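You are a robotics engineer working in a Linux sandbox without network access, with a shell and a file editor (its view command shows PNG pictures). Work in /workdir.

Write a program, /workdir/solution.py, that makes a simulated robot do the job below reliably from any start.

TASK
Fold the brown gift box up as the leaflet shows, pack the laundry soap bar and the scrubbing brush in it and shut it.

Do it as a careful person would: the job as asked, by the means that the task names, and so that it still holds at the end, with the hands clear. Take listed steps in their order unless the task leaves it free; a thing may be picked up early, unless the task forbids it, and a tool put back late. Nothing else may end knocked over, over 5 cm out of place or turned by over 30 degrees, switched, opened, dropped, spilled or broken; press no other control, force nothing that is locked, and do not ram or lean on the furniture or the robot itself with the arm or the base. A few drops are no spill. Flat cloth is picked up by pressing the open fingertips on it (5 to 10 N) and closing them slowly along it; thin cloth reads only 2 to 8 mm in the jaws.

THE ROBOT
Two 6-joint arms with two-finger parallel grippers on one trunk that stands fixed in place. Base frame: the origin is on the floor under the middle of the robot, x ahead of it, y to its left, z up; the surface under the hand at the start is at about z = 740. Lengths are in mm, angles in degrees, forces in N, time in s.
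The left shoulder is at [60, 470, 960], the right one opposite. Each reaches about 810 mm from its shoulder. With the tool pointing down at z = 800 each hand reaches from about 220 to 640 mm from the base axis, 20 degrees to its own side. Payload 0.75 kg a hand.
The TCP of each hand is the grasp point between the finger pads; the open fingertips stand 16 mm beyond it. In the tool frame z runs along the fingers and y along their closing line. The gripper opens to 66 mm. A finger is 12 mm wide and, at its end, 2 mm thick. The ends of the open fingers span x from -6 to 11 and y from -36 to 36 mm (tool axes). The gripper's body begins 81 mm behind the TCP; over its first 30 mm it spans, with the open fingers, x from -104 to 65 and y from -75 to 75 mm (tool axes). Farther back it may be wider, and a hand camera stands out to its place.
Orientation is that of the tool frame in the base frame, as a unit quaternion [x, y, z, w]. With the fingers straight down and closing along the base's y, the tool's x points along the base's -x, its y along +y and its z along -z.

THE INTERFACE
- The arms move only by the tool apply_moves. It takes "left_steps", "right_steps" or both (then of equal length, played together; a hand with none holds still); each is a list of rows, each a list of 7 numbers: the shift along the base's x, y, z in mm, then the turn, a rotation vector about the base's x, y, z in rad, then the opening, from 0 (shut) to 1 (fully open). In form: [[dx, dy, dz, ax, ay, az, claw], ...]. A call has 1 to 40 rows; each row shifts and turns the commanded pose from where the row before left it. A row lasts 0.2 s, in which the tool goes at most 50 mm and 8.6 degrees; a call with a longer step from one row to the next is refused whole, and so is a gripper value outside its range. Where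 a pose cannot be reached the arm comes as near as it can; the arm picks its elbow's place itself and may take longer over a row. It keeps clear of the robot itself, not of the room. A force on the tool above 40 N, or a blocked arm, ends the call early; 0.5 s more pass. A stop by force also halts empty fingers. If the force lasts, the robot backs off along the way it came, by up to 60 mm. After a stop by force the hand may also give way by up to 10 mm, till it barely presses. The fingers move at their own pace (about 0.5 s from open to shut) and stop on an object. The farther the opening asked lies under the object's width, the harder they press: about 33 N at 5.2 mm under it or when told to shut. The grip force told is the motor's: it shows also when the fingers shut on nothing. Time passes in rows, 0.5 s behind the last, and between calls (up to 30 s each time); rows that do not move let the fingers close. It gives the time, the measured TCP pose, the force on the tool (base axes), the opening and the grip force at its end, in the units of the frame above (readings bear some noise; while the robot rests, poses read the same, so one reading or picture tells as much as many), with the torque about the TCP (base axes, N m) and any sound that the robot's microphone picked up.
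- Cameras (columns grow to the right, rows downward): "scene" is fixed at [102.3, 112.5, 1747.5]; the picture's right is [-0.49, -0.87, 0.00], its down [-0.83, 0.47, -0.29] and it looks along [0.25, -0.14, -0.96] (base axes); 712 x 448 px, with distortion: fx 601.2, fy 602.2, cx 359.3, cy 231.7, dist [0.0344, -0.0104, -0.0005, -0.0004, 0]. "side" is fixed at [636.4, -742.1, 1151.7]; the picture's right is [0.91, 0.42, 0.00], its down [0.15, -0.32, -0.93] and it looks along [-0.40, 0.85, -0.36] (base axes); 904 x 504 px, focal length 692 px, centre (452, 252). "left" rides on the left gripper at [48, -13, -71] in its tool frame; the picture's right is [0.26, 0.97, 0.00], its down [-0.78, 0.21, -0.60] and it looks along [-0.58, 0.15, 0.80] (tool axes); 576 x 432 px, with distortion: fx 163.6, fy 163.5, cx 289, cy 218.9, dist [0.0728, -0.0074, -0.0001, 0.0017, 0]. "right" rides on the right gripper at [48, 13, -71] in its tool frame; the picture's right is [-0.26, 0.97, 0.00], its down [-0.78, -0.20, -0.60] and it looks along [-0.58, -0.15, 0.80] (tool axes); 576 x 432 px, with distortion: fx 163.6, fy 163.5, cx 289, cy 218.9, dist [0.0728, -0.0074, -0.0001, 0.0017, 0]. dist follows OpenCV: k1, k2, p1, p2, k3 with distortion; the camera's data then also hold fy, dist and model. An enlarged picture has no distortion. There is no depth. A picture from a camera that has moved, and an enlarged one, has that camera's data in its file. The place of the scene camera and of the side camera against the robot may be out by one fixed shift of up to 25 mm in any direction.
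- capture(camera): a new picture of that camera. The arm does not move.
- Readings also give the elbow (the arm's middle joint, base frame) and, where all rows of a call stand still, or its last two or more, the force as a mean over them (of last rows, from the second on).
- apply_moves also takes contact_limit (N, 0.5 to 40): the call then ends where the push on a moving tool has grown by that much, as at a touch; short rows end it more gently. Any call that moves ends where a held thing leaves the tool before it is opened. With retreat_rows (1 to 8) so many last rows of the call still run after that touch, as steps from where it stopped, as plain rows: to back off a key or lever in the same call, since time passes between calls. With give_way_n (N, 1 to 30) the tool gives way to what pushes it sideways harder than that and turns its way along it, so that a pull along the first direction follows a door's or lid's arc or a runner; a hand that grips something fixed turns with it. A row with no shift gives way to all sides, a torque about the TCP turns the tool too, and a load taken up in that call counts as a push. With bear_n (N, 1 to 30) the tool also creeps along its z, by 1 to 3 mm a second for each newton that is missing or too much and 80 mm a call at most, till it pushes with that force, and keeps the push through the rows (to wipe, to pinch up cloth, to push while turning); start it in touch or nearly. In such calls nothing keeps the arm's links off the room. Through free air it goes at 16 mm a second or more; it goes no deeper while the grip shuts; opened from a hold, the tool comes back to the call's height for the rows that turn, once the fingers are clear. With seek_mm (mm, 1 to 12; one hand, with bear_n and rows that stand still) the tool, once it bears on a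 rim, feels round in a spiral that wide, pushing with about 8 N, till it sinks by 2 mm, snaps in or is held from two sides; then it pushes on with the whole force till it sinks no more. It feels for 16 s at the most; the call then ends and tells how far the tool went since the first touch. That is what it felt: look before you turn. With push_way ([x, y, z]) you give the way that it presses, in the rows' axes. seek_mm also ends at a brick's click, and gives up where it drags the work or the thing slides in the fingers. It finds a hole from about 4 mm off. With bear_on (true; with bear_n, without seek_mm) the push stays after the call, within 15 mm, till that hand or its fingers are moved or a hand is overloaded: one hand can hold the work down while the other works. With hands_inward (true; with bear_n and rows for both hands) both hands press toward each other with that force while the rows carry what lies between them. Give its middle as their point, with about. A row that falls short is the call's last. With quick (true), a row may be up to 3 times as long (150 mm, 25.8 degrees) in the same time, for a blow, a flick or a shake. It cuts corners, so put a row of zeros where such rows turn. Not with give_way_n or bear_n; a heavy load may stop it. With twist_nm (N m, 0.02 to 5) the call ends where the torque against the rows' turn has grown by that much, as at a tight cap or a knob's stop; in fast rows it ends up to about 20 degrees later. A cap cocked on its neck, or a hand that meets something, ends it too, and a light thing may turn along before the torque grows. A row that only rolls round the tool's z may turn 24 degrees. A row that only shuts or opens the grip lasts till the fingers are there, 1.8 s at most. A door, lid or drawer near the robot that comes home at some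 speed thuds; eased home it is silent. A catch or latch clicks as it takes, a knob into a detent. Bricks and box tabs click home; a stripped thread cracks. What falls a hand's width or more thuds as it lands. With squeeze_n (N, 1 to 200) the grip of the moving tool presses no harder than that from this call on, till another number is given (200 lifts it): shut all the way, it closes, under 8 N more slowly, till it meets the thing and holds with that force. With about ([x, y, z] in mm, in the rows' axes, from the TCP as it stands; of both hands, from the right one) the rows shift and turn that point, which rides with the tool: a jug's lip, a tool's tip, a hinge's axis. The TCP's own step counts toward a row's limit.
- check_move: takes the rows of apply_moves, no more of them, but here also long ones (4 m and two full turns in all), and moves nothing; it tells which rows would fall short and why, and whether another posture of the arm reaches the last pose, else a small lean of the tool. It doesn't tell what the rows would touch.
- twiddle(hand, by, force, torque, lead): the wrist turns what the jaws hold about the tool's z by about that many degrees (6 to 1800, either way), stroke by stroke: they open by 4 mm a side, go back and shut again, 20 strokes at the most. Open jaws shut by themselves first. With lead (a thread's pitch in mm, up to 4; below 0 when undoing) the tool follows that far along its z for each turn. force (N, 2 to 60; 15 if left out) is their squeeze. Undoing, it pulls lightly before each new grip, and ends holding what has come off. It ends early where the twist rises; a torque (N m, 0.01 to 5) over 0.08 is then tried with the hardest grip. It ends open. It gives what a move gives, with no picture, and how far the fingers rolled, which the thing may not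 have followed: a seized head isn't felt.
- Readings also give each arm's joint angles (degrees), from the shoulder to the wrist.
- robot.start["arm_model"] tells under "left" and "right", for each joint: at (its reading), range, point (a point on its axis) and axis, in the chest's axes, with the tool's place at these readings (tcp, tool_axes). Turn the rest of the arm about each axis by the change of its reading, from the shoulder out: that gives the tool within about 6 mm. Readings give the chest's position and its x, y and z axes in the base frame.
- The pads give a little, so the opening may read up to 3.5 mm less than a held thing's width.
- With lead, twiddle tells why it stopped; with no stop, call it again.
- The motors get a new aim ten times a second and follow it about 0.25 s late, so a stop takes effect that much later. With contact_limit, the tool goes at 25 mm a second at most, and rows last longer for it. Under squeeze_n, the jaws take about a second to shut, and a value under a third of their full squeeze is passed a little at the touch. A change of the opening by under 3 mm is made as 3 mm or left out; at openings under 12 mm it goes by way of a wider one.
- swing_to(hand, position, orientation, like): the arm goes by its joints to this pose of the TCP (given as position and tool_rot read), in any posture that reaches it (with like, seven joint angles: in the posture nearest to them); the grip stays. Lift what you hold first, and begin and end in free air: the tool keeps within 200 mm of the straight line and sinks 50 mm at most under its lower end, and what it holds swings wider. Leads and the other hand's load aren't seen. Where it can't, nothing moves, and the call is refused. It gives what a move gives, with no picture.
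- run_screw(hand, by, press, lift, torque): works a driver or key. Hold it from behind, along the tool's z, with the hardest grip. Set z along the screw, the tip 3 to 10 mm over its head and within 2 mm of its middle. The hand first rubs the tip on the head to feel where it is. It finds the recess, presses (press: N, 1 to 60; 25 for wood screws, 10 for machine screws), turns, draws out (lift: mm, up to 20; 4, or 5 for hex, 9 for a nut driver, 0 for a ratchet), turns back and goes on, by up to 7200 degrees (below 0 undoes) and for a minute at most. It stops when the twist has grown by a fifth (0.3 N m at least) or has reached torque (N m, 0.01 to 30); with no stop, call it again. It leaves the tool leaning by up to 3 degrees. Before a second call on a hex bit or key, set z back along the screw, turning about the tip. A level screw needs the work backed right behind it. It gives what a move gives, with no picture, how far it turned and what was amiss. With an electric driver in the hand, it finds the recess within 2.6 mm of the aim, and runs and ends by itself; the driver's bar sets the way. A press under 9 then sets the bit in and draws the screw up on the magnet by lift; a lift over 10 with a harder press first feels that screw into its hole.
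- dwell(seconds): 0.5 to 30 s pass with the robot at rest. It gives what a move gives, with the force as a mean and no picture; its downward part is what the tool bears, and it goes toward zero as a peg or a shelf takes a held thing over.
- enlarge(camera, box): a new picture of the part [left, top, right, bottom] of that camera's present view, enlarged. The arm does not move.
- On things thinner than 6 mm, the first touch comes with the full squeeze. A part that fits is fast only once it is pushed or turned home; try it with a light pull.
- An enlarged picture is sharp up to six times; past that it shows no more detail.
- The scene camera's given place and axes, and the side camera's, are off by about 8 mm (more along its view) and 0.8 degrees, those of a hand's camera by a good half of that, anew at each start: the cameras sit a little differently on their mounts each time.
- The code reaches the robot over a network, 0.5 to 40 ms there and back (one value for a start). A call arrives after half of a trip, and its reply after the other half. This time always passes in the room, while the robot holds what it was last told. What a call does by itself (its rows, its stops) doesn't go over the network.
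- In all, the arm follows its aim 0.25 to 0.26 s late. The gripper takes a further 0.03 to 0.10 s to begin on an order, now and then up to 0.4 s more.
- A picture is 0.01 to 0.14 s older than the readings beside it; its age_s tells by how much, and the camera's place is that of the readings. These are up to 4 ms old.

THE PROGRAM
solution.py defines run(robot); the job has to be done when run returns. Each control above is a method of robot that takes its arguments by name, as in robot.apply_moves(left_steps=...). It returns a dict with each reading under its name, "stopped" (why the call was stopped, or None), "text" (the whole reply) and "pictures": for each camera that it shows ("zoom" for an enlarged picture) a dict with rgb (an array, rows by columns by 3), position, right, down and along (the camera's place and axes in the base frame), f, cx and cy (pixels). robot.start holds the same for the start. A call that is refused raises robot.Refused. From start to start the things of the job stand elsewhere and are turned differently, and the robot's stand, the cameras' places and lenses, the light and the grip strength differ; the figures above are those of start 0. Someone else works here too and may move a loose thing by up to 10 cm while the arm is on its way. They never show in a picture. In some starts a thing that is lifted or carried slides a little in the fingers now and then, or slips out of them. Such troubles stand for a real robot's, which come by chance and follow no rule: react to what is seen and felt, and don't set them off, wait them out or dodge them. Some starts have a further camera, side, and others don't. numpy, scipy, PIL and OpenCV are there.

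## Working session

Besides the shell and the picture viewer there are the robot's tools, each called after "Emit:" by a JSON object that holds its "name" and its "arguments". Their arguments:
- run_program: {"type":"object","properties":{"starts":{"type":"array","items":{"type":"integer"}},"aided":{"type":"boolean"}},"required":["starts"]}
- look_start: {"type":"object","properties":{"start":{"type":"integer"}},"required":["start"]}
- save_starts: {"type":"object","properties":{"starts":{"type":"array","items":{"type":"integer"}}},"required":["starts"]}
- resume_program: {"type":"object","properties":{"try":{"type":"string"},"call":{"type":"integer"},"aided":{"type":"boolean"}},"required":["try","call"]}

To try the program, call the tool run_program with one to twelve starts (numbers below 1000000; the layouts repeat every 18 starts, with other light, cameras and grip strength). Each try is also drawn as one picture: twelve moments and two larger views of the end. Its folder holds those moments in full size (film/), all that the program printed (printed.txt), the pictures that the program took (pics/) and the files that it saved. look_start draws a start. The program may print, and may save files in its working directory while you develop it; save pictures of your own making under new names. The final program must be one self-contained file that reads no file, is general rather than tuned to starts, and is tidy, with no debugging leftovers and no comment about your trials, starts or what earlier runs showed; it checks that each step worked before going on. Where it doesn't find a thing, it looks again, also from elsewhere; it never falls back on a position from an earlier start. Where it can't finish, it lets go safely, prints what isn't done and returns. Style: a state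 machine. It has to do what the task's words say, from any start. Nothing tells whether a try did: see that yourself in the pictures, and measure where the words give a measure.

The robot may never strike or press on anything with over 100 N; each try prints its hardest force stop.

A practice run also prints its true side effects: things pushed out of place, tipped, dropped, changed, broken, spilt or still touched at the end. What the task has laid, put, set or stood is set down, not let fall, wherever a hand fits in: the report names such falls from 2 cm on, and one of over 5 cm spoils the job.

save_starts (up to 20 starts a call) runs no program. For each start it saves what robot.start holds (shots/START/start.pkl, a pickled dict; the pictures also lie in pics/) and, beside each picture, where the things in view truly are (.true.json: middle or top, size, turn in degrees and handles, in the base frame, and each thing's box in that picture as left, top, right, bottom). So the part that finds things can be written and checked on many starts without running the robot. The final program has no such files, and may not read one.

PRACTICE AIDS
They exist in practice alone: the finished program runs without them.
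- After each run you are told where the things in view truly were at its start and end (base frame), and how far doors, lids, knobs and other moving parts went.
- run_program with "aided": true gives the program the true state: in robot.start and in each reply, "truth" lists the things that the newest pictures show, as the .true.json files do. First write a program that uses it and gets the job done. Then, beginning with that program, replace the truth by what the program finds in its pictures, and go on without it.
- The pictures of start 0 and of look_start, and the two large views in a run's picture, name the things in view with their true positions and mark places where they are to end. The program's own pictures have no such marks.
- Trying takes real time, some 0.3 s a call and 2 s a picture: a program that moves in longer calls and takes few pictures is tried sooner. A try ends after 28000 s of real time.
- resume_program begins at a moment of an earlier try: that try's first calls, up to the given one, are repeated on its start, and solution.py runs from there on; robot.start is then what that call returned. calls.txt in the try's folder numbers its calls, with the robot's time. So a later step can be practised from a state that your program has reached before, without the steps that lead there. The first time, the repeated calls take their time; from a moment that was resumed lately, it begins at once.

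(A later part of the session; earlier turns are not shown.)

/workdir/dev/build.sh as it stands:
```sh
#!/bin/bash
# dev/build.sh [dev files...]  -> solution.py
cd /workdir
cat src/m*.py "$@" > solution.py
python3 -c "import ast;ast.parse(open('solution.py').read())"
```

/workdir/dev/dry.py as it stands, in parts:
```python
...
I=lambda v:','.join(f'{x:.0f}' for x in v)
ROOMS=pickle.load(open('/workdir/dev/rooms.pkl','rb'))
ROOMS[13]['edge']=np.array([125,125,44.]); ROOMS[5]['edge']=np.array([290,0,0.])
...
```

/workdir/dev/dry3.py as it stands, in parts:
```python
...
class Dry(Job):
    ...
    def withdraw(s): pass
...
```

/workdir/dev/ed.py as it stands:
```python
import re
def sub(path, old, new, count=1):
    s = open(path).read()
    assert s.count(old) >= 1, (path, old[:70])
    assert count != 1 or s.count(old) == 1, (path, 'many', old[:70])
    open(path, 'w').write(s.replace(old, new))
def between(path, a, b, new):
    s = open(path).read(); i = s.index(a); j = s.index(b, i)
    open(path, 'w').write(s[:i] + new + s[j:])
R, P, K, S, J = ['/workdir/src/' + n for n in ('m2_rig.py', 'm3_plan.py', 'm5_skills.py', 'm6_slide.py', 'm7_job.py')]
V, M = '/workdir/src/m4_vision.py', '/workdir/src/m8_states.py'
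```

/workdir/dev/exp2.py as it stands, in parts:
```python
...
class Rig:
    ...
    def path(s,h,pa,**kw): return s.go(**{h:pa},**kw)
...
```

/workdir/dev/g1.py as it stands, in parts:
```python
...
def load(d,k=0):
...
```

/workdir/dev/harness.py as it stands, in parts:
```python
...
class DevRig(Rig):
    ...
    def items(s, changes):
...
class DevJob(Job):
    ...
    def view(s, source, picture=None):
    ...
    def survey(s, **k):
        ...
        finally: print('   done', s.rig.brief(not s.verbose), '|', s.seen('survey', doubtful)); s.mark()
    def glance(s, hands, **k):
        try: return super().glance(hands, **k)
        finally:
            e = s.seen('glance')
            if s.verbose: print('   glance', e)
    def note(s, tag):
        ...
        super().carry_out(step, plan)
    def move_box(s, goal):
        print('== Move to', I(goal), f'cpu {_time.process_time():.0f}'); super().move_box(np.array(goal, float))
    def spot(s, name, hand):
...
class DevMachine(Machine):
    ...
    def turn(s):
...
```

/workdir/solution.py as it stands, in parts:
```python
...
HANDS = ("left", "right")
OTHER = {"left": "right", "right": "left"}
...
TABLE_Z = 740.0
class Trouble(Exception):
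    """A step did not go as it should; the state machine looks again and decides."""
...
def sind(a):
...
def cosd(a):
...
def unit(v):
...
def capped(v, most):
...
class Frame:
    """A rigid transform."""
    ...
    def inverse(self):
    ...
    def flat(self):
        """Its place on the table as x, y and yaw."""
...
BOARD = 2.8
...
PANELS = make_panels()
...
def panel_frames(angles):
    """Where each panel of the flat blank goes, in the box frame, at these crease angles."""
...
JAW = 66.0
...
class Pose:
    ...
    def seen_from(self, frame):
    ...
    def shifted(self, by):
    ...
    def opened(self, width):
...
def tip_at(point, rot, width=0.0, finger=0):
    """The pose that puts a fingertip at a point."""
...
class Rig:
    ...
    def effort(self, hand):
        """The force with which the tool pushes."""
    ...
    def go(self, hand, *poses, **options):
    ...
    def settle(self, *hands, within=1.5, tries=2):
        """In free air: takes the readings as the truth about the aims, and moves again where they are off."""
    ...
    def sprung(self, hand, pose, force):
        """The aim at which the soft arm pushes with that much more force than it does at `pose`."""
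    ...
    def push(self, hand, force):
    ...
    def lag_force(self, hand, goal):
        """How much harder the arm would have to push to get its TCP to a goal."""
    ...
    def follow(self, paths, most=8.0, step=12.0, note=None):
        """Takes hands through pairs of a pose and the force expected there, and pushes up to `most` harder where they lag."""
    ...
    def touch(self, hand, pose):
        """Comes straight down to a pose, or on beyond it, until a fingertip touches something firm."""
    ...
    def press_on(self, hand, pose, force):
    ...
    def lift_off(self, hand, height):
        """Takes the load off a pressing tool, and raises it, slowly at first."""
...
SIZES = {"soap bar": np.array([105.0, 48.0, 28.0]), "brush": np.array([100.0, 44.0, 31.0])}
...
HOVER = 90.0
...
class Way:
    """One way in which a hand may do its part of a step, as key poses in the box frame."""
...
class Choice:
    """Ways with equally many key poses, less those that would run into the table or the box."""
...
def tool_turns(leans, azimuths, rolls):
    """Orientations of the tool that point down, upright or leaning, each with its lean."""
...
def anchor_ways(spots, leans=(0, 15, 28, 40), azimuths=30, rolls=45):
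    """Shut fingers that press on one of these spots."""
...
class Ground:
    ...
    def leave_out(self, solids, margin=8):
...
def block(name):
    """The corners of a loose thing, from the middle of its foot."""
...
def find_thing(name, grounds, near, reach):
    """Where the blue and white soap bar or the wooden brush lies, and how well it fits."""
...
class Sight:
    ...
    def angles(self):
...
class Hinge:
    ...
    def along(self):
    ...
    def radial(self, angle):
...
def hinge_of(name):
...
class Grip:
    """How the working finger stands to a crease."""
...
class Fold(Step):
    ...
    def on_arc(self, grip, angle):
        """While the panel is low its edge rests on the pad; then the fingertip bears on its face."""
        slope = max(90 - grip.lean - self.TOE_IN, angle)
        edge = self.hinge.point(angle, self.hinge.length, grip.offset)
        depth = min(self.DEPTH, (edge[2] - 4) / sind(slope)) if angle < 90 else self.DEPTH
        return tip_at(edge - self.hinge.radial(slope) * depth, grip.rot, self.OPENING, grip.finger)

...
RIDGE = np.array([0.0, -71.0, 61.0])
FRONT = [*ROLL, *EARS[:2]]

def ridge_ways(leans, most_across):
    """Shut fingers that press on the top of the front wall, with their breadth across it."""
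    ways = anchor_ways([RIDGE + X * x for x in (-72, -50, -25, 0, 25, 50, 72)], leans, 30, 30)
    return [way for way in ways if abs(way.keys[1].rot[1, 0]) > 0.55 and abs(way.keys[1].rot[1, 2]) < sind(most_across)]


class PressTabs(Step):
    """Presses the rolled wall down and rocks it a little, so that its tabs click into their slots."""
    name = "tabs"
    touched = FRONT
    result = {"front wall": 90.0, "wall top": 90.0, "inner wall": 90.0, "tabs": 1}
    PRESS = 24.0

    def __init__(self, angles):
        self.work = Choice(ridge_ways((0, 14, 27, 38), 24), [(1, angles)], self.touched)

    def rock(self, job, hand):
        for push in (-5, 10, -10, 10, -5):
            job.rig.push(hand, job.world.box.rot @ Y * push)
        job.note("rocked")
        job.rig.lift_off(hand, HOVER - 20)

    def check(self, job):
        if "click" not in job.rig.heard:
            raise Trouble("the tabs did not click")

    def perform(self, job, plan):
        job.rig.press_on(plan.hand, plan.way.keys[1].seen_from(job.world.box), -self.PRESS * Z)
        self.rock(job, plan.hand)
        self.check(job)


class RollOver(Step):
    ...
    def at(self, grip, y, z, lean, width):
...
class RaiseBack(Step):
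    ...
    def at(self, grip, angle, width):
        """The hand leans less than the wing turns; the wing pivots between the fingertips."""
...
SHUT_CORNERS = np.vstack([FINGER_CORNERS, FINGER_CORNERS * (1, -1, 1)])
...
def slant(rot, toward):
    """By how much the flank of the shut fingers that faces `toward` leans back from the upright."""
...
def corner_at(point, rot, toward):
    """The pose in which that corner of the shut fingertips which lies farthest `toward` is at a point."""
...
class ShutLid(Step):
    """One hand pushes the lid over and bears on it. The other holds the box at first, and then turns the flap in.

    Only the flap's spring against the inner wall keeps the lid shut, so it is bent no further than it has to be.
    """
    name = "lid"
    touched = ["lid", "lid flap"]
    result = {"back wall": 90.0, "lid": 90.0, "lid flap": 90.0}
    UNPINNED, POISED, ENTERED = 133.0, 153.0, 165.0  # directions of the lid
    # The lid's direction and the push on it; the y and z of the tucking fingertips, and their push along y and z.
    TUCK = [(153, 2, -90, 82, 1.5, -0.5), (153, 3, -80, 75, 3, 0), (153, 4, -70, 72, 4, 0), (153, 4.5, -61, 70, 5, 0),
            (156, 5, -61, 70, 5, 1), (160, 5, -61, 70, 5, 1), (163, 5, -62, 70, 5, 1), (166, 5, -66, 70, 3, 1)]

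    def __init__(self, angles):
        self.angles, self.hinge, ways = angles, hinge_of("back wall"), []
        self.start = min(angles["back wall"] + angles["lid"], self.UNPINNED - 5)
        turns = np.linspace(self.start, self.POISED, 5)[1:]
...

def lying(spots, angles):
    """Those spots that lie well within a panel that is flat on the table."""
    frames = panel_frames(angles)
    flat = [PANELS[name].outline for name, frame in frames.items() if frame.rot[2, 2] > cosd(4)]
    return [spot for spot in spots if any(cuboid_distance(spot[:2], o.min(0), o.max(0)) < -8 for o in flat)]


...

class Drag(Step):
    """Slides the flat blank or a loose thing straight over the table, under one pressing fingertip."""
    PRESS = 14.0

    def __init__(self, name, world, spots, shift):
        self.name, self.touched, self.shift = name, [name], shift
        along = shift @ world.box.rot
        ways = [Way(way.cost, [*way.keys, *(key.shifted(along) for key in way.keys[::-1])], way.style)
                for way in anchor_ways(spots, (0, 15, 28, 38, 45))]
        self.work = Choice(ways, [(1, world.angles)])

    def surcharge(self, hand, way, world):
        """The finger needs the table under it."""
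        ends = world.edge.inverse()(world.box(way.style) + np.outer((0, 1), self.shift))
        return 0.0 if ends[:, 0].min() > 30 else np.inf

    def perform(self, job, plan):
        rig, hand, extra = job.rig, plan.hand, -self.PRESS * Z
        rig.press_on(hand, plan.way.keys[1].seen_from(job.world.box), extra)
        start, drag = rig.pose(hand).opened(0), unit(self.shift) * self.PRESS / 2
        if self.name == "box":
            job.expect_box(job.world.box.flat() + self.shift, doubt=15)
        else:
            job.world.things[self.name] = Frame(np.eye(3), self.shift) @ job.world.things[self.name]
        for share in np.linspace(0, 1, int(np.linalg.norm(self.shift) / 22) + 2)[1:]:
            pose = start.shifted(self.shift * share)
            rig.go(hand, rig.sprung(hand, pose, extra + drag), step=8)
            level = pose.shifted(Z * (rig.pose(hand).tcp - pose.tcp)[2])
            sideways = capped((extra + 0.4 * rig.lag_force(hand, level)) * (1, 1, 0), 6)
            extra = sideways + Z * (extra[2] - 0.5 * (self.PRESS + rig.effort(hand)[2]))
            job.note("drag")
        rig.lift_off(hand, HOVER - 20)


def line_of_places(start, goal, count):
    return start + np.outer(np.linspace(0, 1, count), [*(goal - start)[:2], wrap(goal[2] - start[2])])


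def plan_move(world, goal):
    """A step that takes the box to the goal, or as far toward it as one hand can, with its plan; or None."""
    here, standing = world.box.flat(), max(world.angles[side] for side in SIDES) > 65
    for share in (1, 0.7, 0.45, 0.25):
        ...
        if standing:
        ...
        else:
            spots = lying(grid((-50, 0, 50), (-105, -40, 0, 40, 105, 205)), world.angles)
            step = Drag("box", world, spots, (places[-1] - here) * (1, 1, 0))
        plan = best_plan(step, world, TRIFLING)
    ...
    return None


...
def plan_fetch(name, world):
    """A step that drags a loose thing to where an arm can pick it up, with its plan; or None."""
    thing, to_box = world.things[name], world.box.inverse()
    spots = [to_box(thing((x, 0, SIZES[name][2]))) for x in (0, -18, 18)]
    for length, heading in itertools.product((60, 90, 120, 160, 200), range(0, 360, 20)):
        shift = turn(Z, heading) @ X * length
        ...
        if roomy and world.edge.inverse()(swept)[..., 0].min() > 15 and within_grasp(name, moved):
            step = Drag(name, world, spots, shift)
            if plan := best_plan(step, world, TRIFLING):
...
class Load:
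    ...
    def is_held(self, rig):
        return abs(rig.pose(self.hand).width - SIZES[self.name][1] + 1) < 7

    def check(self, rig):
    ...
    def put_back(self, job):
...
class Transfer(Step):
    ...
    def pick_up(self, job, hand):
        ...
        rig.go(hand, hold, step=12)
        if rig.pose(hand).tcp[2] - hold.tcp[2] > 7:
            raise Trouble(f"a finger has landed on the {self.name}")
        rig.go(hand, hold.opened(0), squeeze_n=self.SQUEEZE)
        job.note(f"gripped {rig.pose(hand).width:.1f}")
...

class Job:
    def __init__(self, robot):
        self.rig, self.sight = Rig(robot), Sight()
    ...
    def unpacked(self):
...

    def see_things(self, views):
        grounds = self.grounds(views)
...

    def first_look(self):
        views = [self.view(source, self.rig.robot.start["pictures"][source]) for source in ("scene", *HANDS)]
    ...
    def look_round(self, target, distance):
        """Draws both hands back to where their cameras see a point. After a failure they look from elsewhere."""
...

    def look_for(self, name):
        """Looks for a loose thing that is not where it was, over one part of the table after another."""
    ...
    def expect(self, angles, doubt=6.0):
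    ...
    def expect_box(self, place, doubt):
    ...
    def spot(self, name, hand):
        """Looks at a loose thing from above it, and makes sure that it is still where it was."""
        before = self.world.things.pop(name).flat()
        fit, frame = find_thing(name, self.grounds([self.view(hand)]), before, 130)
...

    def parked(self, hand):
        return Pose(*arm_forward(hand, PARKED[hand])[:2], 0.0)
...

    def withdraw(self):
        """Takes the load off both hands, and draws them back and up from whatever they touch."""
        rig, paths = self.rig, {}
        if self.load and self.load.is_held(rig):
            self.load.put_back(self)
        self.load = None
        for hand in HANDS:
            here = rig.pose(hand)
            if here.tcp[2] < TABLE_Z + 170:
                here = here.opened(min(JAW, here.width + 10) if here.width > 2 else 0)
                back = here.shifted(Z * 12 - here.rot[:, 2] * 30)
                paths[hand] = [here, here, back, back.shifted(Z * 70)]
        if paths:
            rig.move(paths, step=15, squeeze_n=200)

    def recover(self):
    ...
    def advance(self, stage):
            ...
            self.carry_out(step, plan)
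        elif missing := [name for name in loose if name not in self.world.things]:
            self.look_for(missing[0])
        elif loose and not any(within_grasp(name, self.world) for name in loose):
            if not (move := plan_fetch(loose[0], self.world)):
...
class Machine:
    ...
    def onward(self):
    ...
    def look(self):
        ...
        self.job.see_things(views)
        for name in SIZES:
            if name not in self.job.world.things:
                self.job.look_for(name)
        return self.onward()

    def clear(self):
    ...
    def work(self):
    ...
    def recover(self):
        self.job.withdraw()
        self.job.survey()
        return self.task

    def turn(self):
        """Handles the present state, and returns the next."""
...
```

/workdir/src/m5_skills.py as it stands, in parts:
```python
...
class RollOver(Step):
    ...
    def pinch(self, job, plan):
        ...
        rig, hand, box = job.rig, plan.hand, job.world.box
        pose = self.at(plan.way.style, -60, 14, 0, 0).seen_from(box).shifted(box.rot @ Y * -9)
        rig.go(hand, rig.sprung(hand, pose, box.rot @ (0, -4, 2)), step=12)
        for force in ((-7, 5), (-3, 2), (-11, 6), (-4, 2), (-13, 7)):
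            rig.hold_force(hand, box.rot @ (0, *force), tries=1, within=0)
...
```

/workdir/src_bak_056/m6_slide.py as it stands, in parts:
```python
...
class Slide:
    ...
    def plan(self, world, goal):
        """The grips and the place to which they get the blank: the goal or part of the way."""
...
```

```bash
cd /workdir; grep -n "^class \|^def \|    def " src/m4_vision.py; sed -n '/^class Ground/,/^def find_table/p;/^def find_thing/,/^class Sight/p' src/m4_vision.py
```

```text
5:class View:
8:    def __init__(self, source, picture, reading=None):
19:    def gain(self, square):
22:    def project(self, points):
32:    def sample(self, pixels):
39:    def mask(self, balls, radii, blocks):
58:class Outline:
62:    def __init__(self):
80:    def posed(self, box, angles):
86:    def first_hit(self, rots, origins, eye, points):
96:    def contours(self, view, rots, origins, among=None):
118:class Contours:
128:    def scale(self):
131:    def evidence(self, view, reach):
141:    def offsets(self, view, spread):
153:    def support(self, view, slack):
165:class Ground:
171:    def __init__(self, view):
182:    def rising(self, values, low, high):
186:    def cover(self, solids, shape, corner):
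195:    def leave_out(self, solids, margin=8):
199:    def match(self, likeness, place, solids, rim):
208:def best_place(grounds, likenesses, solids, near, reach, yaws, rim):
222:def slabs(angles):
228:def block(name):
233:def find_table(grounds):
248:def find_leaflet(grounds, edge, near):
258:def find_thing(name, grounds, near, reach):
272:def twist(before, after):
281:class Sight:
286:    def __init__(self):
291:    def box(self):
295:    def angles(self):
298:    def calibration(self, hand):
301:    def assume(self, index, values, spreads):
307:    def loosen(self, slid):
310:    def loosen_arm(self, hand, doubt):
315:    def assume_angle(self, name, angle, spread):
318:    def camera(self, view, change=0.0):
325:    def camera_twists(self, view):
329:    def box_twists(self, rots, origins):
336:    def refine(self, views, among=None, rounds=7):
367:    def support(self, views, angles, among=None, slack=1.0):
375:    def see_fingers(self, view):
381:        def pixels(mount):
408:    def search_box(self, views, near, reach, turn_by):
415:    def agreement(self, views, among=None):
420:    def try_refine(self, views, among=None):
431:    def scan(self, views, among, names, choices, margin):
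441:    def track(self, views, doubtful):
443:        def carried(creases):
class Ground:
    """A view laid onto the table top: how much warmer and how much lighter than the table each cell looks."""
    CELL = 4.0
    CORNER = np.array([40.0, -660.0])
    SHAPE = (220, 330)

    def __init__(self, view):
        self.eye = view.camera.origin
        self.cells = self.CORNER + self.CELL * np.moveaxis(np.indices(self.SHAPE), 0, -1)
        tone, light, trust = np.moveaxis(view.sample(view.project(np.dstack([self.cells, np.full(self.SHAPE, TABLE_Z)]))), -1, 0)
        self.known = (trust > 0.9) & (np.linalg.norm(self.cells - self.eye[:2], axis=-1) < 4 * (self.eye[2] - TABLE_Z))
        middle = self.known & (abs(self.cells - (450, 0)) < (230, 450)).all(-1)
        self.known &= middle.sum() > 500
        grey = np.percentile(tone[middle], 18) if self.known.any() else 0.0
        self.warmth = tone - grey
        self.lightness = light - (np.median(light[middle & (abs(self.warmth) < 0.08)]) if self.known.any() else 0.0)

    def rising(self, values, low, high):
        """-1 up to `low`, 1 from `high` on, 0 where the cell was not seen."""
        return np.float32(np.interp(values, (low, high), (-1, 1)) * self.known)

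    def cover(self, solids, shape, corner):
        """Which cells of a map with that corner are hidden by convex solids, given by their corners."""
        covered = np.zeros(shape, np.uint8)
        for corners in solids:
            scale = (self.eye[2] - TABLE_Z) / np.maximum(self.eye[2] - corners[:, 2:], 100)
            shadow = (self.eye[:2] + (corners[:, :2] - self.eye[:2]) * scale - corner) / self.CELL
            cv2.fillConvexPoly(covered, cv2.convexHull(np.int32(shadow[:, ::-1] * 8)), 1, cv2.LINE_8, 3)
        return covered

    def leave_out(self, solids, margin=8):
        grown = np.ones((2 * int(margin / self.CELL) + 1,) * 2)
        self.known &= cv2.dilate(self.cover(solids, self.SHAPE, self.CORNER), grown) == 0

    def match(self, likeness, place, solids, rim):
        """How well solids that stand at `place` would fit at each cell instead."""
        extent = abs(np.vstack(solids) - (*place[:2], TABLE_Z)).max(0)
        half = int(min(130, (extent[:2].max() + extent[2] + 2.5 * rim) / self.CELL))
        shape = self.cover(solids, (2 * half + 1, 2 * half + 1), place[:2] - half * self.CELL)
        template = shape - cv2.GaussianBlur(np.float32(shape), (0, 0), rim / self.CELL)
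        return cv2.matchTemplate(np.pad(likeness, half), template, cv2.TM_CCORR) / (abs(template).sum() + 1e-6)


def best_place(grounds, likenesses, solids, near, reach, yaws, rim):
    """The place on the table, within reach of `near`, where solids fit best, and how well they fit there."""
    allowed = np.linalg.norm(grounds[0].cells - near[:2], axis=-1) < reach
    best = (-np.inf, None)
    for yaw in yaws:
        frame = on_table([*near[:2], yaw])
        fit = sum(ground.match(likeness, near, [frame(corners) for corners in solids], rim)
                  for ground, likeness in zip(grounds, likenesses))
        cell = np.unravel_index(np.where(allowed, fit, -np.inf).argmax(), fit.shape)
        if fit[cell] > best[0]:
            best = (fit[cell], np.array([*grounds[0].cells[cell], yaw]))
    return best


def slabs(angles):
    """The corners of each panel, in the box frame."""
    return [frame(np.pad(PANELS[name].outline, ((0, 0), (0, 1)), constant_values=BOARD))
            for name, frame in panel_frames(angles).items()]


def block(name):
    """The corners of a loose thing, from the middle of its foot."""
    return np.array(list(itertools.product((-0.5, 0.5), (-0.5, 0.5), (0, 1)))) * SIZES[name]


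def find_table(grounds):
def find_thing(name, grounds, near, reach):
    """Where the blue and white soap bar or the wooden brush lies, and how well it fits."""
    if name == "brush":
        likenesses = [ground.rising(np.maximum(ground.warmth, -ground.lightness - 0.4), 0.25, 0.5) for ground in grounds]
    else:
        likenesses = [ground.rising(np.minimum(np.maximum(-ground.warmth, ground.lightness - abs(ground.warmth)),
                                               cv2.dilate(-ground.warmth * ground.known, np.ones((11, 11)))), 0.15, 0.4)
                      for ground in grounds]
    seen_only = [np.where(ground.known, likeness, np.float32(-1)) for ground, likeness in zip(grounds, likenesses)]
    fit, place = best_place(grounds, seen_only, [block(name)], near, reach, range(0, 180, 12), 9)
    place = best_place(grounds, likenesses, [block(name)], place, 30, place[2] + np.arange(-12, 13, 3), 9)[1]
    return fit, on_table(place)


def twist(before, after):
    """The small motion from one frame to another, as the shift of the base's origin and the turn."""
    spin = to_rotvec(after.rot @ before.rot.T)
    return np.append(after.origin - before.origin - np.cross(spin, before.origin), spin)


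FINGER_OUTLINE = np.array([(15.6, 17.5, -20), (8.75, 0.3, 16.4), (-1.25, 0, 15.6), (-17.7, 4.5, -30)])


class Sight:
```

```bash
cd /workdir; ITEMS=1 G='spot|TROUBLE|gripped|edge|done' W=200 python3 dev/sec.py 068_start17 'Transfer|Drag (soap|brush)|Pack' | cut -c1-200; head -8 runs/068_start17/printed.txt | cut -c1-200
```

```text
----- 068_start17
== Transfer soap bar right cost 0.4 z 2,-3,-9 tip -400,-405,13
 spot 440,-16,39 true 448,-23,754,-142
 TROUBLE a finger has landed on the soap bar t=15 #10 (349,199,74)
 done t=19 #15 (349,199,74) p bar=448,-23,754,-142,0 brush=604,-97,755,-167,0 | err -8,6,0
== Transfer brush right cost 1.9 z 3,-5,-8 tip -520,-43,13
 spot 600,-92,12 true 604,-97,755,-167
 gripped 0.0 tip -330,-87,11 F 1,-1,-1 A 246,15,306 F -2,-4,3 t=240 #170 (416,181,109) brush=661,-160,755,-168,0
 TROUBLE the brush is not between the fingers t=240 #170 (416,181,109)
 done t=248 #175 (416,181,109) ls=86 lfe=-36 lbe=-36 llw=1.0 rs=82 rfe=92 rbe=-33 p bar=448,-23,754,-142,0 brush=661,-160,755,-168,0 | err -6,7,1
 TROUBLE no place on the table suits the next step t=248 #175 (416,181,109)
 done t=263 #179 (416,181,109) ls=86 lfe=-36 lbe=-36 llw=1.0 rs=82 rfe=92 rbe=-33 p bar=448,-23,754,-142,0 brush=661,-160,755,-168,0 | err -6,7,1
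 TROUBLE no place on the table suits the next step t=263 #179 (416,181,109)
 done t=280 #183 (416,181,109) ls=86 lfe=-36 lbe=-36 llw=1.0 rs=82 rfe=92 rbe=-33 p bar=448,-23,754,-142,0 brush=661,-160,755,-168,0 | err -6,8,1
 TROUBLE no place on the table suits the next step t=280 #183 (416,181,109)
 done t=296 #187 (416,181,109) ls=86 lfe=-36 lbe=-36 llw=1.0 rs=82 rfe=92 rbe=-33 p bar=448,-23,754,-142,0 brush=661,-160,755,-168,0 | err -6,8,1
 TROUBLE no place on the table suits the next step t=296 #187 (416,181,109)
Not done: turn the ears in; roll the front wall over the ears and lock its tabs; fold the lid's wings and flap; raise the back wall; pack the soap bar and the brush; shut the lid; see that the lid sta
   edge 127,127,45 -684,-72 leaflet 420,516,47
   done t=6 #4 (349,199,74)  p bar=448,-23,754,-142,0 brush=604,-97,755,-167,0 | err -9,6,1 
   edge 127,127,45 -696,-80 leaflet 432,516,47 soap bar 440,-16,36 brush 600,-88,9
#### CLEAR t=6 #4 (349,199,74)  p bar=448,-23,754,-142,0 brush=604,-97,755,-167,0 cpu 4
== Transfer soap bar right cost 0.4 z 2,-3,-9 tip -400,-405,13
   spot 440,-16,39 true 448,-23,754,-142
   TROUBLE a finger has landed on the soap bar t=15 #10 (349,199,74) 
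   done t=19 #15 (349,199,74)  p bar=448,-23,754,-142,0 brush=604,-97,755,-167,0 | err -8,6,0 
```

```bash
cd /workdir; cat > /tmp/e.py <<'EOF'
import sys; sys.path.insert(0, '/workdir/dev')
from ed import *
sub(K, """        pose = self.at(plan.way.style, -60, 14, 0, 0).seen_from(box).shifted(box.rot @ Y * -9)
        rig.go(hand, rig.sprung(hand, pose, box.rot @ (0, -4, 2)), step=12)
""", """        rig.go(hand, rig.sprung(hand, self.at(plan.way.style, -69, 14, 0, 0).seen_from(box), box.rot @ (0, -4, 2)), step=12)
""")
sub(K, """        depth = min(self.DEPTH, (edge[2] - 4) / sind(slope)) if angle < 90 else self.DEPTH
""", """        lowest = 3.5 + 6 * abs(grip.rot[2, 0])
        depth = min(self.DEPTH, (edge[2] - lowest) / sind(slope)) if angle < 90 else self.DEPTH
""")
between(K, "def ridge_ways(", "class PressTabs", '''def ridge_ways():
    """Shut fingers that press on the top of the front wall, with their breadth across it and best on its inner edge."""
    ways = []
    for way in anchor_ways([RIDGE + X * x for x in (-72, -50, -25, 0, 25, 50, 72)], (0, 14, 27, 38), 30, 30):
        _, across, rise = way.keys[1].rot[:, 0]
        if abs(across) > 0.55 and abs(way.keys[1].rot[1, 2]) < sind(24):
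            ways.append(replace(way, cost=way.cost + 4 * max(0, rise / across)))
    return ways


''')
sub(K, "Choice(ridge_ways((0, 14, 27, 38), 24), ", "Choice(ridge_ways(), ")
between(K, "    UNPINNED, POISED, ENTERED =", "def lying(", '''    CREASE = np.array([0.0, 76.5, 58.7])
    POISED, ENTERED = 153.0, 163.5  # directions of the lid
    # The y and z of the tucking fingertips, their push along y and z, and the push on the lid along y and z.
    STROKE = [(-90, 82, 1.5, -0.5, -1, -2), (-80, 75, 3, -1, -3, -3), (-70, 72, 4, 0, -4, -4), (-61, 70, 5, 0, -5, -5)]

    def __init__(self, angles):
        self.angles, self.hinge, ways = angles, hinge_of("back wall"), []
        self.creased = angles["lid"] > 15
        self.unpinned = np.clip(92 + angles["lid"], 133, 143)
        self.start = min(angles["back wall"] + angles["lid"], self.unpinned - 5)
        self.upright = np.clip(92 + angles["lid"] if self.creased else 100 + 1.6 * max(0, angles["lid"]), self.start + 5, self.unpinned)
        turns = np.linspace(self.start, self.POISED, 5)[1:]
        for offset, (lean, rot) in itertools.product((-36, -18, 0, 18, 36), tool_turns((15, 26, 34, 42), 30, 30)):
            if slant(rot, -Y) > max(33 - self.start, 95 - self.start - angles["lid flap"] * (not self.creased), -10):
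                grip = Grip(0, offset, rot, slant(rot, -Y))
                outside = self.on_lid(grip, self.start).shifted(Y * 22)
                keys = [outside.shifted(Z * 60), outside, *(self.on_lid(grip, a) for a in turns)]
                ways.append(Way((lean / 55) ** 2 + abs(offset) / 90 + max(0, 42 - self.start - grip.lean) / 15, keys, grip))
        self.work = Choice(ways, [(1, angles), *enumerate(map(self.stage, turns), 2)], self.touched)
        holds, least = [], 1 + 1.3 * (self.unpinned - 133)
        for x, (lean, rot) in itertools.product((-36, -18, 0, 18, 36), tool_turns((26, 32, 38, 44), 20, 30)):
            if least < slant(rot, Y) < least + 15:
                erect = turn(X, -slant(rot, Y)) @ rot
                waiting, tucking = (corner_at(np.array([x, y, z]), erect, Y) for y, z in ((-122, 105), self.STROKE[-1][:2]))
                holds.append(Way((lean / 55) ** 2, [waiting, corner_at(RIDGE + (x, -2, 0), rot, -Z), tucking], RIDGE + X * x))
        self.anchors = Choice(holds, [(0, self.stage(self.POISED)), (1, self.stage(self.unpinned))], FRONT)

    def stage(self, direction):
        """The creases when the lid points this way. The back wall comes upright before the lid bends much further."""
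        back = np.interp(direction, (self.start, self.upright), (self.angles["back wall"], 90))
        return {**self.angles, "back wall": back, "lid": direction - back}

    def on_lid(self, grip, direction):
        """At first the lid's edge rests on the flank of the fingers; then their tips bear on its face.

        A lid that is creased already is pushed low down at first, so that its wings do not come down behind the box.
        Once the box stands free the tips slip toward the crease, or else they would drag it along.
        """
        slope = max(90 - grip.lean, direction)
        edge = panel_frames(self.stage(direction))["lid"]((grip.offset, PANELS["lid flap"].at + BOARD / 2, 0))
        if self.creased:
            depth = np.interp(direction, (self.upright - 1, self.upright + 3, self.POISED), (115, 38, 50))
        else:
            depth = np.interp(direction, (self.unpinned - 3, self.POISED), (24, 50))
        return corner_at(edge - self.hinge.radial(slope) * depth, grip.rot, self.hinge.radial(slope + 90))

    def before_flap(self, hold, y, z):
        """The pose in which the tucking fingertips, with their flank upright, reach in to this y and z."""
        return hold.keys[2].shifted(np.array([0, y, z]) - (0, *self.STROKE[-1][:2]))

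    def anchor_cost(self, way, spots):
        return ((spots[:, 0] - way.style.offset) / 24) ** 2

    def direction(self, job, plan):
        """Where the lid points, as the fingers on it tell."""
        _, y, z = job.world.box.inverse()(job.rig.pose(plan.hand).tip()) - self.CREASE
        return np.degrees(np.arctan2(z, y)) % 360 + 2

    def bearing(self, job, direction):
        """The pose that takes the lid on from where it was poised to this direction."""
        poised, pose = self.poised
        box = job.world.box
        tip = self.CREASE + turn(self.hinge.axis, direction - poised) @ (box.inverse()(pose.tip()) - self.CREASE)
        return tip_at(box(tip - self.hinge.radial(direction) * 0.3 * max(0, direction - poised)), pose.rot)

    def swing_over(self, job, plan):
        rig, hand, other, grip = job.rig, plan.hand, OTHER[plan.hand], plan.way.style
        rig.go(other, plan.anchor.keys[1].shifted(Z * 40).seen_from(job.world.box))
        rig.press_on(other, plan.anchor.keys[1].seen_from(job.world.box), -18 * Z)
        box = job.glance([hand], slid=3.0)
        rig.go(hand, plan.way.keys[1].seen_from(box), step=25)
        rig.settle(hand, within=3, tries=1)
        directions = np.union1d(np.linspace(self.start, self.unpinned + 3, 14), (self.upright - 1, self.upright + 3))
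        rig.go(hand, *(self.on_lid(grip, a).seen_from(box) for a in directions), step=20)
        job.note("over")
        here = rig.pose(other).opened(0)
        rig.go(other, here, here.shifted(Z * 8), here.shifted(box.rot @ (0, -40, 30)), plan.anchor.keys[0].seen_from(box), step=14)
        rig.go(hand, *(self.on_lid(grip, a).seen_from(box) for a in np.linspace(self.unpinned + 3, self.POISED, 3)[1:]), step=8)
        job.note("down")

    def poise(self, job, plan):
        rig, other = job.rig, OTHER[plan.hand]
        rig.settle(other, within=2, tries=1)
        job.expect({"back wall": 90.0}, doubt=1.5)
        job.expect({"lid": self.direction(job, plan) - 90}, doubt=3.0)
        box = job.glance([other], slid=6.0)
        self.poised = self.direction(job, plan), rig.pose(plan.hand)
        rig.go(other, self.before_flap(plan.anchor, -106, 94).seen_from(box), step=14)
        rig.settle(other, within=2, tries=1)
        job.note(f"poised {self.poised[0]:.0f}")

    def stops(self, job, plan):
        """The flap is turned in under the poised lid. Then the lid comes down, and a flap that sticks is turned further."""
        box, other = job.world.box, OTHER[plan.hand]

        def stop(direction, y, z, *push):
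            return {other: (self.before_flap(plan.anchor, y, z).seen_from(box), box.rot @ (0, *push[:2])),
                    plan.hand: (self.bearing(job, direction), box.rot @ (0, *push[2:]))}

        yield from (stop(self.POISED, *row) for row in self.STROKE)
        y, z, *push = self.STROKE[-1]
        for _ in range(3):
            if self.reach(job, plan) < y - 2.5:
                yield stop(self.POISED, y, z, *push)
        further = 0.0
        for _ in range(8):
            if (before := self.direction(job, plan)) > self.ENTERED:
                return
            goal = max(before, self.POISED - 2) + 3.5
            yield stop(goal, np.interp(goal, (161, 167), (y + further, y - 6)), z, *push)
            further = min(5.0, further + 2.5 * (self.direction(job, plan) < before + 1))

    def reach(self, job, plan):
        """The y to which the tucking fingertips have come."""
        pose = job.rig.pose(OTHER[plan.hand]).seen_from(job.world.box.inverse())
        return (pose.tip() + SHUT_CORNERS @ pose.rot.T)[:, 1].max()

    def tuck_flap(self, job, plan):
        rig, other = job.rig, OTHER[plan.hand]
        for _ in range(3):
            self.poise(job, plan)
            rig.follow(self.stops(job, plan), most=5, step=8, note=job.note)
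            entered = self.direction(job, plan) > self.ENTERED - 1.5 and self.reach(job, plan) > -73
            if not entered:
                rig.go(plan.hand, self.bearing(job, self.POISED - 3), step=8)
            box = job.world.box
            rig.go(other, rig.pose(other).opened(0).shifted(box.rot @ (0, -14, 4)), plan.anchor.keys[0].seen_from(box), step=12)
            job.note("let go")
            if entered:
                return
        raise Trouble("the flap did not go in")

    def press_home(self, job, plan):
        rig, hand = job.rig, plan.hand
        rig.follow(({hand: (self.bearing(job, a), -4 * Z)} for a in (173, 180)), most=3, step=8, note=job.note)
        for _ in range(5):
            if rig.effort(hand)[2] < -14:
                break
            rig.push(hand, -Z * 5)
            job.note("down")
        rig.lift_off(hand, HOVER - 20)

    def perform(self, job, plan):
        for phase in (self.swing_over, self.tuck_flap, self.press_home):
            phase(job, plan)


''')
# ---- things
between(S, "class Drag(Step):", "def line_of_places", '''class Drag(Step):
    """Slides the flat blank straight over the table, under one pressing fingertip."""
    name = "box"
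    PRESS = 14.0

    def __init__(self, world, spots, shift):
        self.shift, along = shift, shift @ world.box.rot
        ways = [Way(way.cost, [*way.keys, *(key.shifted(along) for key in way.keys[::-1])], way.style)
                for way in anchor_ways(spots, (0, 15, 28, 38, 45))]
        self.work = Choice(ways, [(1, world.angles)])

    def surcharge(self, hand, way, world):
        """The finger needs the table under it."""
        ends = world.edge.inverse()(world.box(way.style) + np.outer((0, 1), self.shift))
        return 0.0 if ends[:, 0].min() > 30 else np.inf

    def take_hold(self, job, plan):
        job.rig.press_on(plan.hand, plan.way.keys[1].seen_from(job.world.box), -self.PRESS * Z)
        job.expect_box(job.world.box.flat() + self.shift, doubt=15)

    def perform(self, job, plan):
        rig, hand, extra = job.rig, plan.hand, -self.PRESS * Z
        self.take_hold(job, plan)
        start, drag = rig.pose(hand).opened(0), unit(self.shift) * self.PRESS / 2
        for share in np.linspace(0, 1, int(np.linalg.norm(self.shift) / 22) + 2)[1:]:
            pose = start.shifted(self.shift * share)
            rig.go(hand, rig.sprung(hand, pose, extra + drag), step=8)
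            level = pose.shifted(Z * (rig.pose(hand).tcp - pose.tcp)[2])
            sideways = capped((extra + 0.4 * rig.lag_force(hand, level)) * (1, 1, 0), 6)
            extra = sideways + Z * (extra[2] - 0.5 * (self.PRESS + rig.effort(hand)[2]))
            job.note("drag")
        rig.lift_off(hand, HOVER - 20)


class Fetch(Drag):
    """Slides a loose thing in the same way."""

    def __init__(self, name, world, shift):
        self.name, self.touched, self.lay_at = name, [name], world.things[name]
        super().__init__(world, [world.box.inverse()(self.lay_at((x, 0, SIZES[name][2]))) for x in (0, -18, 18)], shift)

    def look(self, job, plan):
        job.spot(self.name, plan.hand)

    def take_hold(self, job, plan):
        thing = job.world.things[self.name]
        job.rig.press_on(plan.hand, plan.way.keys[1].seen_from(job.world.box).shifted(thing.origin - self.lay_at.origin), -self.PRESS * Z)
        job.world.things[self.name] = Frame(thing.rot, thing.origin + self.shift)


''')
sub(S, 'step = Drag("box", world, spots,', 'step = Drag(world, spots,')
sub(S, """    thing, to_box = world.things[name], world.box.inverse()
    spots = [to_box(thing((x, 0, SIZES[name][2]))) for x in (0, -18, 18)]
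""", """    thing = world.things[name]
""")
sub(S, "step = Drag(name, world, spots, shift)", "step = Fetch(name, world, shift)")
sub(S, """        return abs(rig.pose(self.hand).width - SIZES[self.name][1] + 1) < 7
""", """        \"\"\"By its width, or by its thickness if it has fallen on its side.\"\"\"
        return SIZES[self.name][2] - 6 < rig.pose(self.hand).width < SIZES[self.name][1] + 7
""")
sub(S, """        if rig.pose(hand).tcp[2] - hold.tcp[2] > 7:
            raise Trouble(f"a finger has landed on the {self.name}")
""", """        if rig.pose(hand).tcp[2] - hold.tcp[2] > 11:
            raise Trouble(f"a finger has landed on the {self.name}")
        rig.settle(hand, within=4, tries=1)
""")
between(J, "    def see_things(self, views):", "    def first_look", '''    def missing(self):
        return [name for name in self.unpacked() if name not in self.world.things]

    def see_things(self, views):
        """Finds the loose things. A place that is known already is kept while the views bear it out."""
        grounds, things = self.grounds(views), self.world.things
        for name in self.unpacked():
            fit, frame = find_thing(name, grounds, self.world.box.flat(), 700)
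            if fit > 0.36 and (name not in things or not alike(frame, things[name], 22, 20)):
                things[name] = frame
            for ground in grounds if name in things else ():
                ground.leave_out([things[name](block(name))], 4)

''')
between(J, "    def look_for(self, name):", "    def glance(", '''    def look_for_missing(self):
        """Looks over one part of the table after another until no loose thing is missing."""
        for target in ((420, -280), (420, 280), (600, -100), (300, 0)):
            if self.missing():
                self.see_things([*self.look_round(np.array([*target, TABLE_Z]), 400), self.view("scene")])

''')
between(J, "        before = self.world.things.pop(name).flat()", "    def parked(", '''        things, grounds = self.world.things, self.grounds([self.view(hand)])
        before = things.pop(name)
        grounds[0].leave_out([frame(block(other)) for other, frame in things.items()], 4)
        fit, frame = find_thing(name, grounds, before.flat(), 130)
        if fit < 0.3:
            raise Trouble(f"the {name} is no longer there")
        things[name] = frame if frame.rot[:, 0] @ before.rot[:, 0] > 0 else frame @ Frame(turn(Z, 180), np.zeros(3))
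        if not alike(frame, before, 20, 15):
            raise Trouble(f"the {name} has been moved")

''')
sub(J, '''class Job:
''', '''def alike(one, other, shift, degrees):
    """Whether two places of a loose thing differ by less than this. Its ends are not told apart."""
    return np.linalg.norm(one.origin - other.origin) < shift and abs(one.rot[:, 0] @ other.rot[:, 0]) > cosd(degrees)


class Job:
''')
between(J, "    def withdraw(self):", "    def move_box(", '''    def withdraw(self):
        """Takes the load off the hands, and draws them back and up from whatever they touch. One that pins the box goes last."""
        rig = self.rig
        load, self.load = self.load, None
        if load and load.is_held(rig):
            load.put_back(self)
        for hand in sorted(HANDS, key=lambda hand: -rig.effort(hand)[2]):
            here = rig.pose(hand)
            if here.tcp[2] < TABLE_Z + 170:
                loose = here.opened(min(JAW, here.width + 14))
                back = loose.shifted(Z * 12 - here.rot[:, 2] * 30)
                rig.go(hand, loose, squeeze_n=200)
                rig.go(hand, back, back.shifted(Z * 70), step=15)

''')
sub(J, """        elif missing := [name for name in loose if name not in self.world.things]:
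            self.look_for(missing[0])
""", """        elif loose and self.missing():
            raise Trouble(f"the {self.missing()[0]} is not to be seen")
""")
sub(M, """        for name in SIZES:
            if name not in self.job.world.things:
                self.job.look_for(name)
        return self.onward()
""", """        self.job.look_for_missing()
        return self.onward()
""")
sub(M, """        self.job.withdraw()
        self.job.survey()
        return self.task
""", """        self.job.withdraw()
        self.job.survey()
        self.job.look_for_missing()
        return self.task
""")
EOF
python3 /tmp/e.py && dev/build.sh dev/harness.py && python3 -c "
import solution as s, numpy as np
for l0,bw in ((0,32),(30,51),(51,51)):
    a={k:90.0 for k in s.CREASES}; a.update({'back wall':bw,'lid':l0,'lid flap':51,'tabs':1})
    st=s.ShutLid(a); print(l0,len(st.work.ways),len(st.anchors.ways),st.start,st.upright,st.unpinned,[round(s.slant(w.keys[2].rot,s.Y),1) for w in st.anchors.ways[::40]], sorted({round(s.slant(w.keys[1].rot,s.Y)) for w in st.anchors.ways}))
print(len(s.ridge_ways()))
"; cat dev/dry3.py | head -60
```

```text
0 90 228 32 100.0 133 [np.float64(-0.0), np.float64(0.0), np.float64(-0.0), np.float64(0.0), np.float64(0.0), np.float64(0.0)] [5, 6, 7, 8, 9, 10, 12, 14, 15]
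30 55 228 81 122 133 [np.float64(-0.0), np.float64(0.0), np.float64(-0.0), np.float64(0.0), np.float64(0.0), np.float64(0.0)] [5, 6, 7, 8, 9, 10, 12, 14, 15]
51 513 100 102 143 143 [np.float64(-0.0), np.float64(-0.0), np.float64(-0.0)] [14, 15, 16, 17, 18, 23]
1218
# usage: dry3.py starts.. : the state machine's plans, offline, on the rooms of run 067 (else rooms.pkl)
from g1 import *
import dry
I=dry.I
class Dry(Job):
    def __init__(s,i):
        s.done={'tabs':0,'soap bar':0,'brush':0}; s.out=[]; s.G=None; s.load=None
        if glob.glob(f'/workdir/runs/067_start{i}'):
            L,S,P,V,G=load(f'067_start{i}'); near=S.box.flat(); e,ends=find_table(G); lf=find_leaflet(G,e,near)[1]
            s.world=World(S.box,e,lf,{},{**dict.fromkeys(CREASES,0.),**s.done},ends); print('corner',I(e((0,ends[0],0))[:2]),ends); s.G=Job.grounds(s,V)
            s.world.things={n:find_thing(n,s.G,near,700)[1] for n in SIZES}
        else: s.world=dry.world_of(i)
    def survey(s,wide=False): return None
    def grounds(s,v):
        for g in s.G: g.leave_out([f(block(n)) for n,f in s.world.things.items()])
        return s.G
    def carry_out(s,step,plan):
        w=s.world; tag=f"{type(step).__name__[0]}{''.join(x[0] for x in step.name.split())}{plan.cost:.0f}"
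        w.angles={**w.angles,**step.result}
        if isinstance(step,Pack): del w.things[step.name]
        elif isinstance(step,Transfer): w.things[step.name]=w.box@step.place; tag=f"Park-{step.name[:2]}({I(w.things[step.name].flat())}){plan.cost:.0f}"
        elif isinstance(step,Carry): w.box=on_table(step.places[-1]); tag=f'[C {I(w.box.flat())} {plan.cost:.0f}]'
        elif isinstance(step,Drag) and step.name=='box': w.box=on_table(w.box.flat()+step.shift); tag=f'[D {I(w.box.flat())} {plan.cost:.0f}]'
        elif isinstance(step,Drag): w.things[step.name]=Frame(np.eye(3),step.shift)@w.things[step.name]; tag=f'Fetch-{step.name[:2]}({I(w.things[step.name].flat())}){plan.cost:.0f}'
        s.out.append(tag)
    def withdraw(s): pass
class M(Machine):
    MOST_TROUBLES=0
    def check(s): return s.onward()
    def note_trouble(s,e):
        super().note_trouble(e)
        if not isinstance(e,Trouble): raise e
if __name__=='__main__':
    for i in map(int,sys.argv[1:]):
        t=time.time(); j=Dry(i); m=M(j); m.state=m.task=State.CLEAR; m.run(); print(i,f'{time.time()-t:.0f}s',' '.join(j.out),flush=True)
```

```bash
cd /workdir; cat > /tmp/e.py <<'EOF'
import sys; sys.path.insert(0, '/workdir/dev')
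from ed import *
sub(J, """        load, self.load = self.load, None
        if load and load.is_held(rig):
            load.put_back(self)
""", """        if self.load and self.load.is_held(rig):
            self.load.put_back(self)
        self.load = None
""")
EOF
python3 /tmp/e.py && dev/build.sh dev/harness.py && cd dev && (timeout 280 python3 dry3.py 3 17 & timeout 280 python3 dry3.py 1 9; wait) 2>&1 | cut -c1-700; python3 -m pyflakes ../solution.py 2>&1 | head
```

```text
corner 632,-363 (np.int64(-708), np.int64(-364))
The box is folded, packed and shut.
1 113s Park-so(624,-288,18)0 Fetch-br(540,-108,123)1 Park-br(576,-224,25)2 Nrs0 Frs1 [C 457,30,27 1] Nls0 Fls2 Tlfe2 Trbe2 [C 435,30,144 1] Trfe2 Srs0 Tlbe2 Sls1 Niw1 Rfw1 [C 435,-60,0 1] Riw2 Nlf0 Nllw1 Nrlw3 Flf3 [C 322,30,-99 0] Fllw1 Frlw3 Rbw2 Psb1 Pb1 [C 345,30,-153 0] Sl1
The box is folded, packed and shut.
3 145s Nls1 [D 320,100,-4 0] Nrs0 Frs3 [C 412,30,63 0] Fls1 Trbe2 Tlfe2 Tlbe3 Sls0 [C 367,30,-27 1] Trfe2 Srs1 Niw1 Rfw1 Riw2 Nlf0 Nllw1 [C 547,-90,36 1] Nrlw1 Frlw1 Flf1 Fllw2 [C 368,0,-27 1] Rbw1 Pb0 Psb0 Sl1
corner 690,-430 (np.int64(-792), np.int64(-208))
Not done: pack the soap bar and the brush; shut the lid; see that the lid stays shut. Last trouble: the soap bar is not to be seen
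9 113s Park-so(688,-304,15)2 Nrs0 Frs1 Nls1 Fls2 Tlbe4 [C 345,90,54 0] Trbe2 Tlfe2 Sls0 [C 368,0,-18 1] Trfe2 Srs1 [C 480,-60,18 1] Niw1 Rfw1 [C 436,-60,-0 0] Riw2 Nlf0 Nllw1 Nrlw3 Flf3 [C 322,60,-108 0] Fllw1 Frlw2 Rbw2 Psb3
corner 617,-362 (np.int64(-692), np.int64(-80))
The box is folded, packed and shut.
17 117s Park-so(624,-288,18)0 Park-br(656,-192,-5)2 Nls0 Nrs0 Frs2 Fls3 [C 435,0,0 0] Tlfe2 Tlbe2 Sls1 Trfe4 [C 367,30,36 0] Trbe2 Srs0 Niw1 Rfw0 Riw3 Nrlw1 [C 548,-90,36 0] Nlf1 Frlw1 Nllw1 Flf1 Fllw2 [C 390,0,-36 0] Rbw1 Psb0 Pb3 Sl2
python3.13: No module named pyflakes
```

```bash
cd /workdir; sed -i 's/if isinstance(step,Pack): del w.things\[step.name\]/if isinstance(step,Pack): del w.things[step.name]; s.done[step.name]=1/' dev/dry3.py
```

```text
(no output)
```

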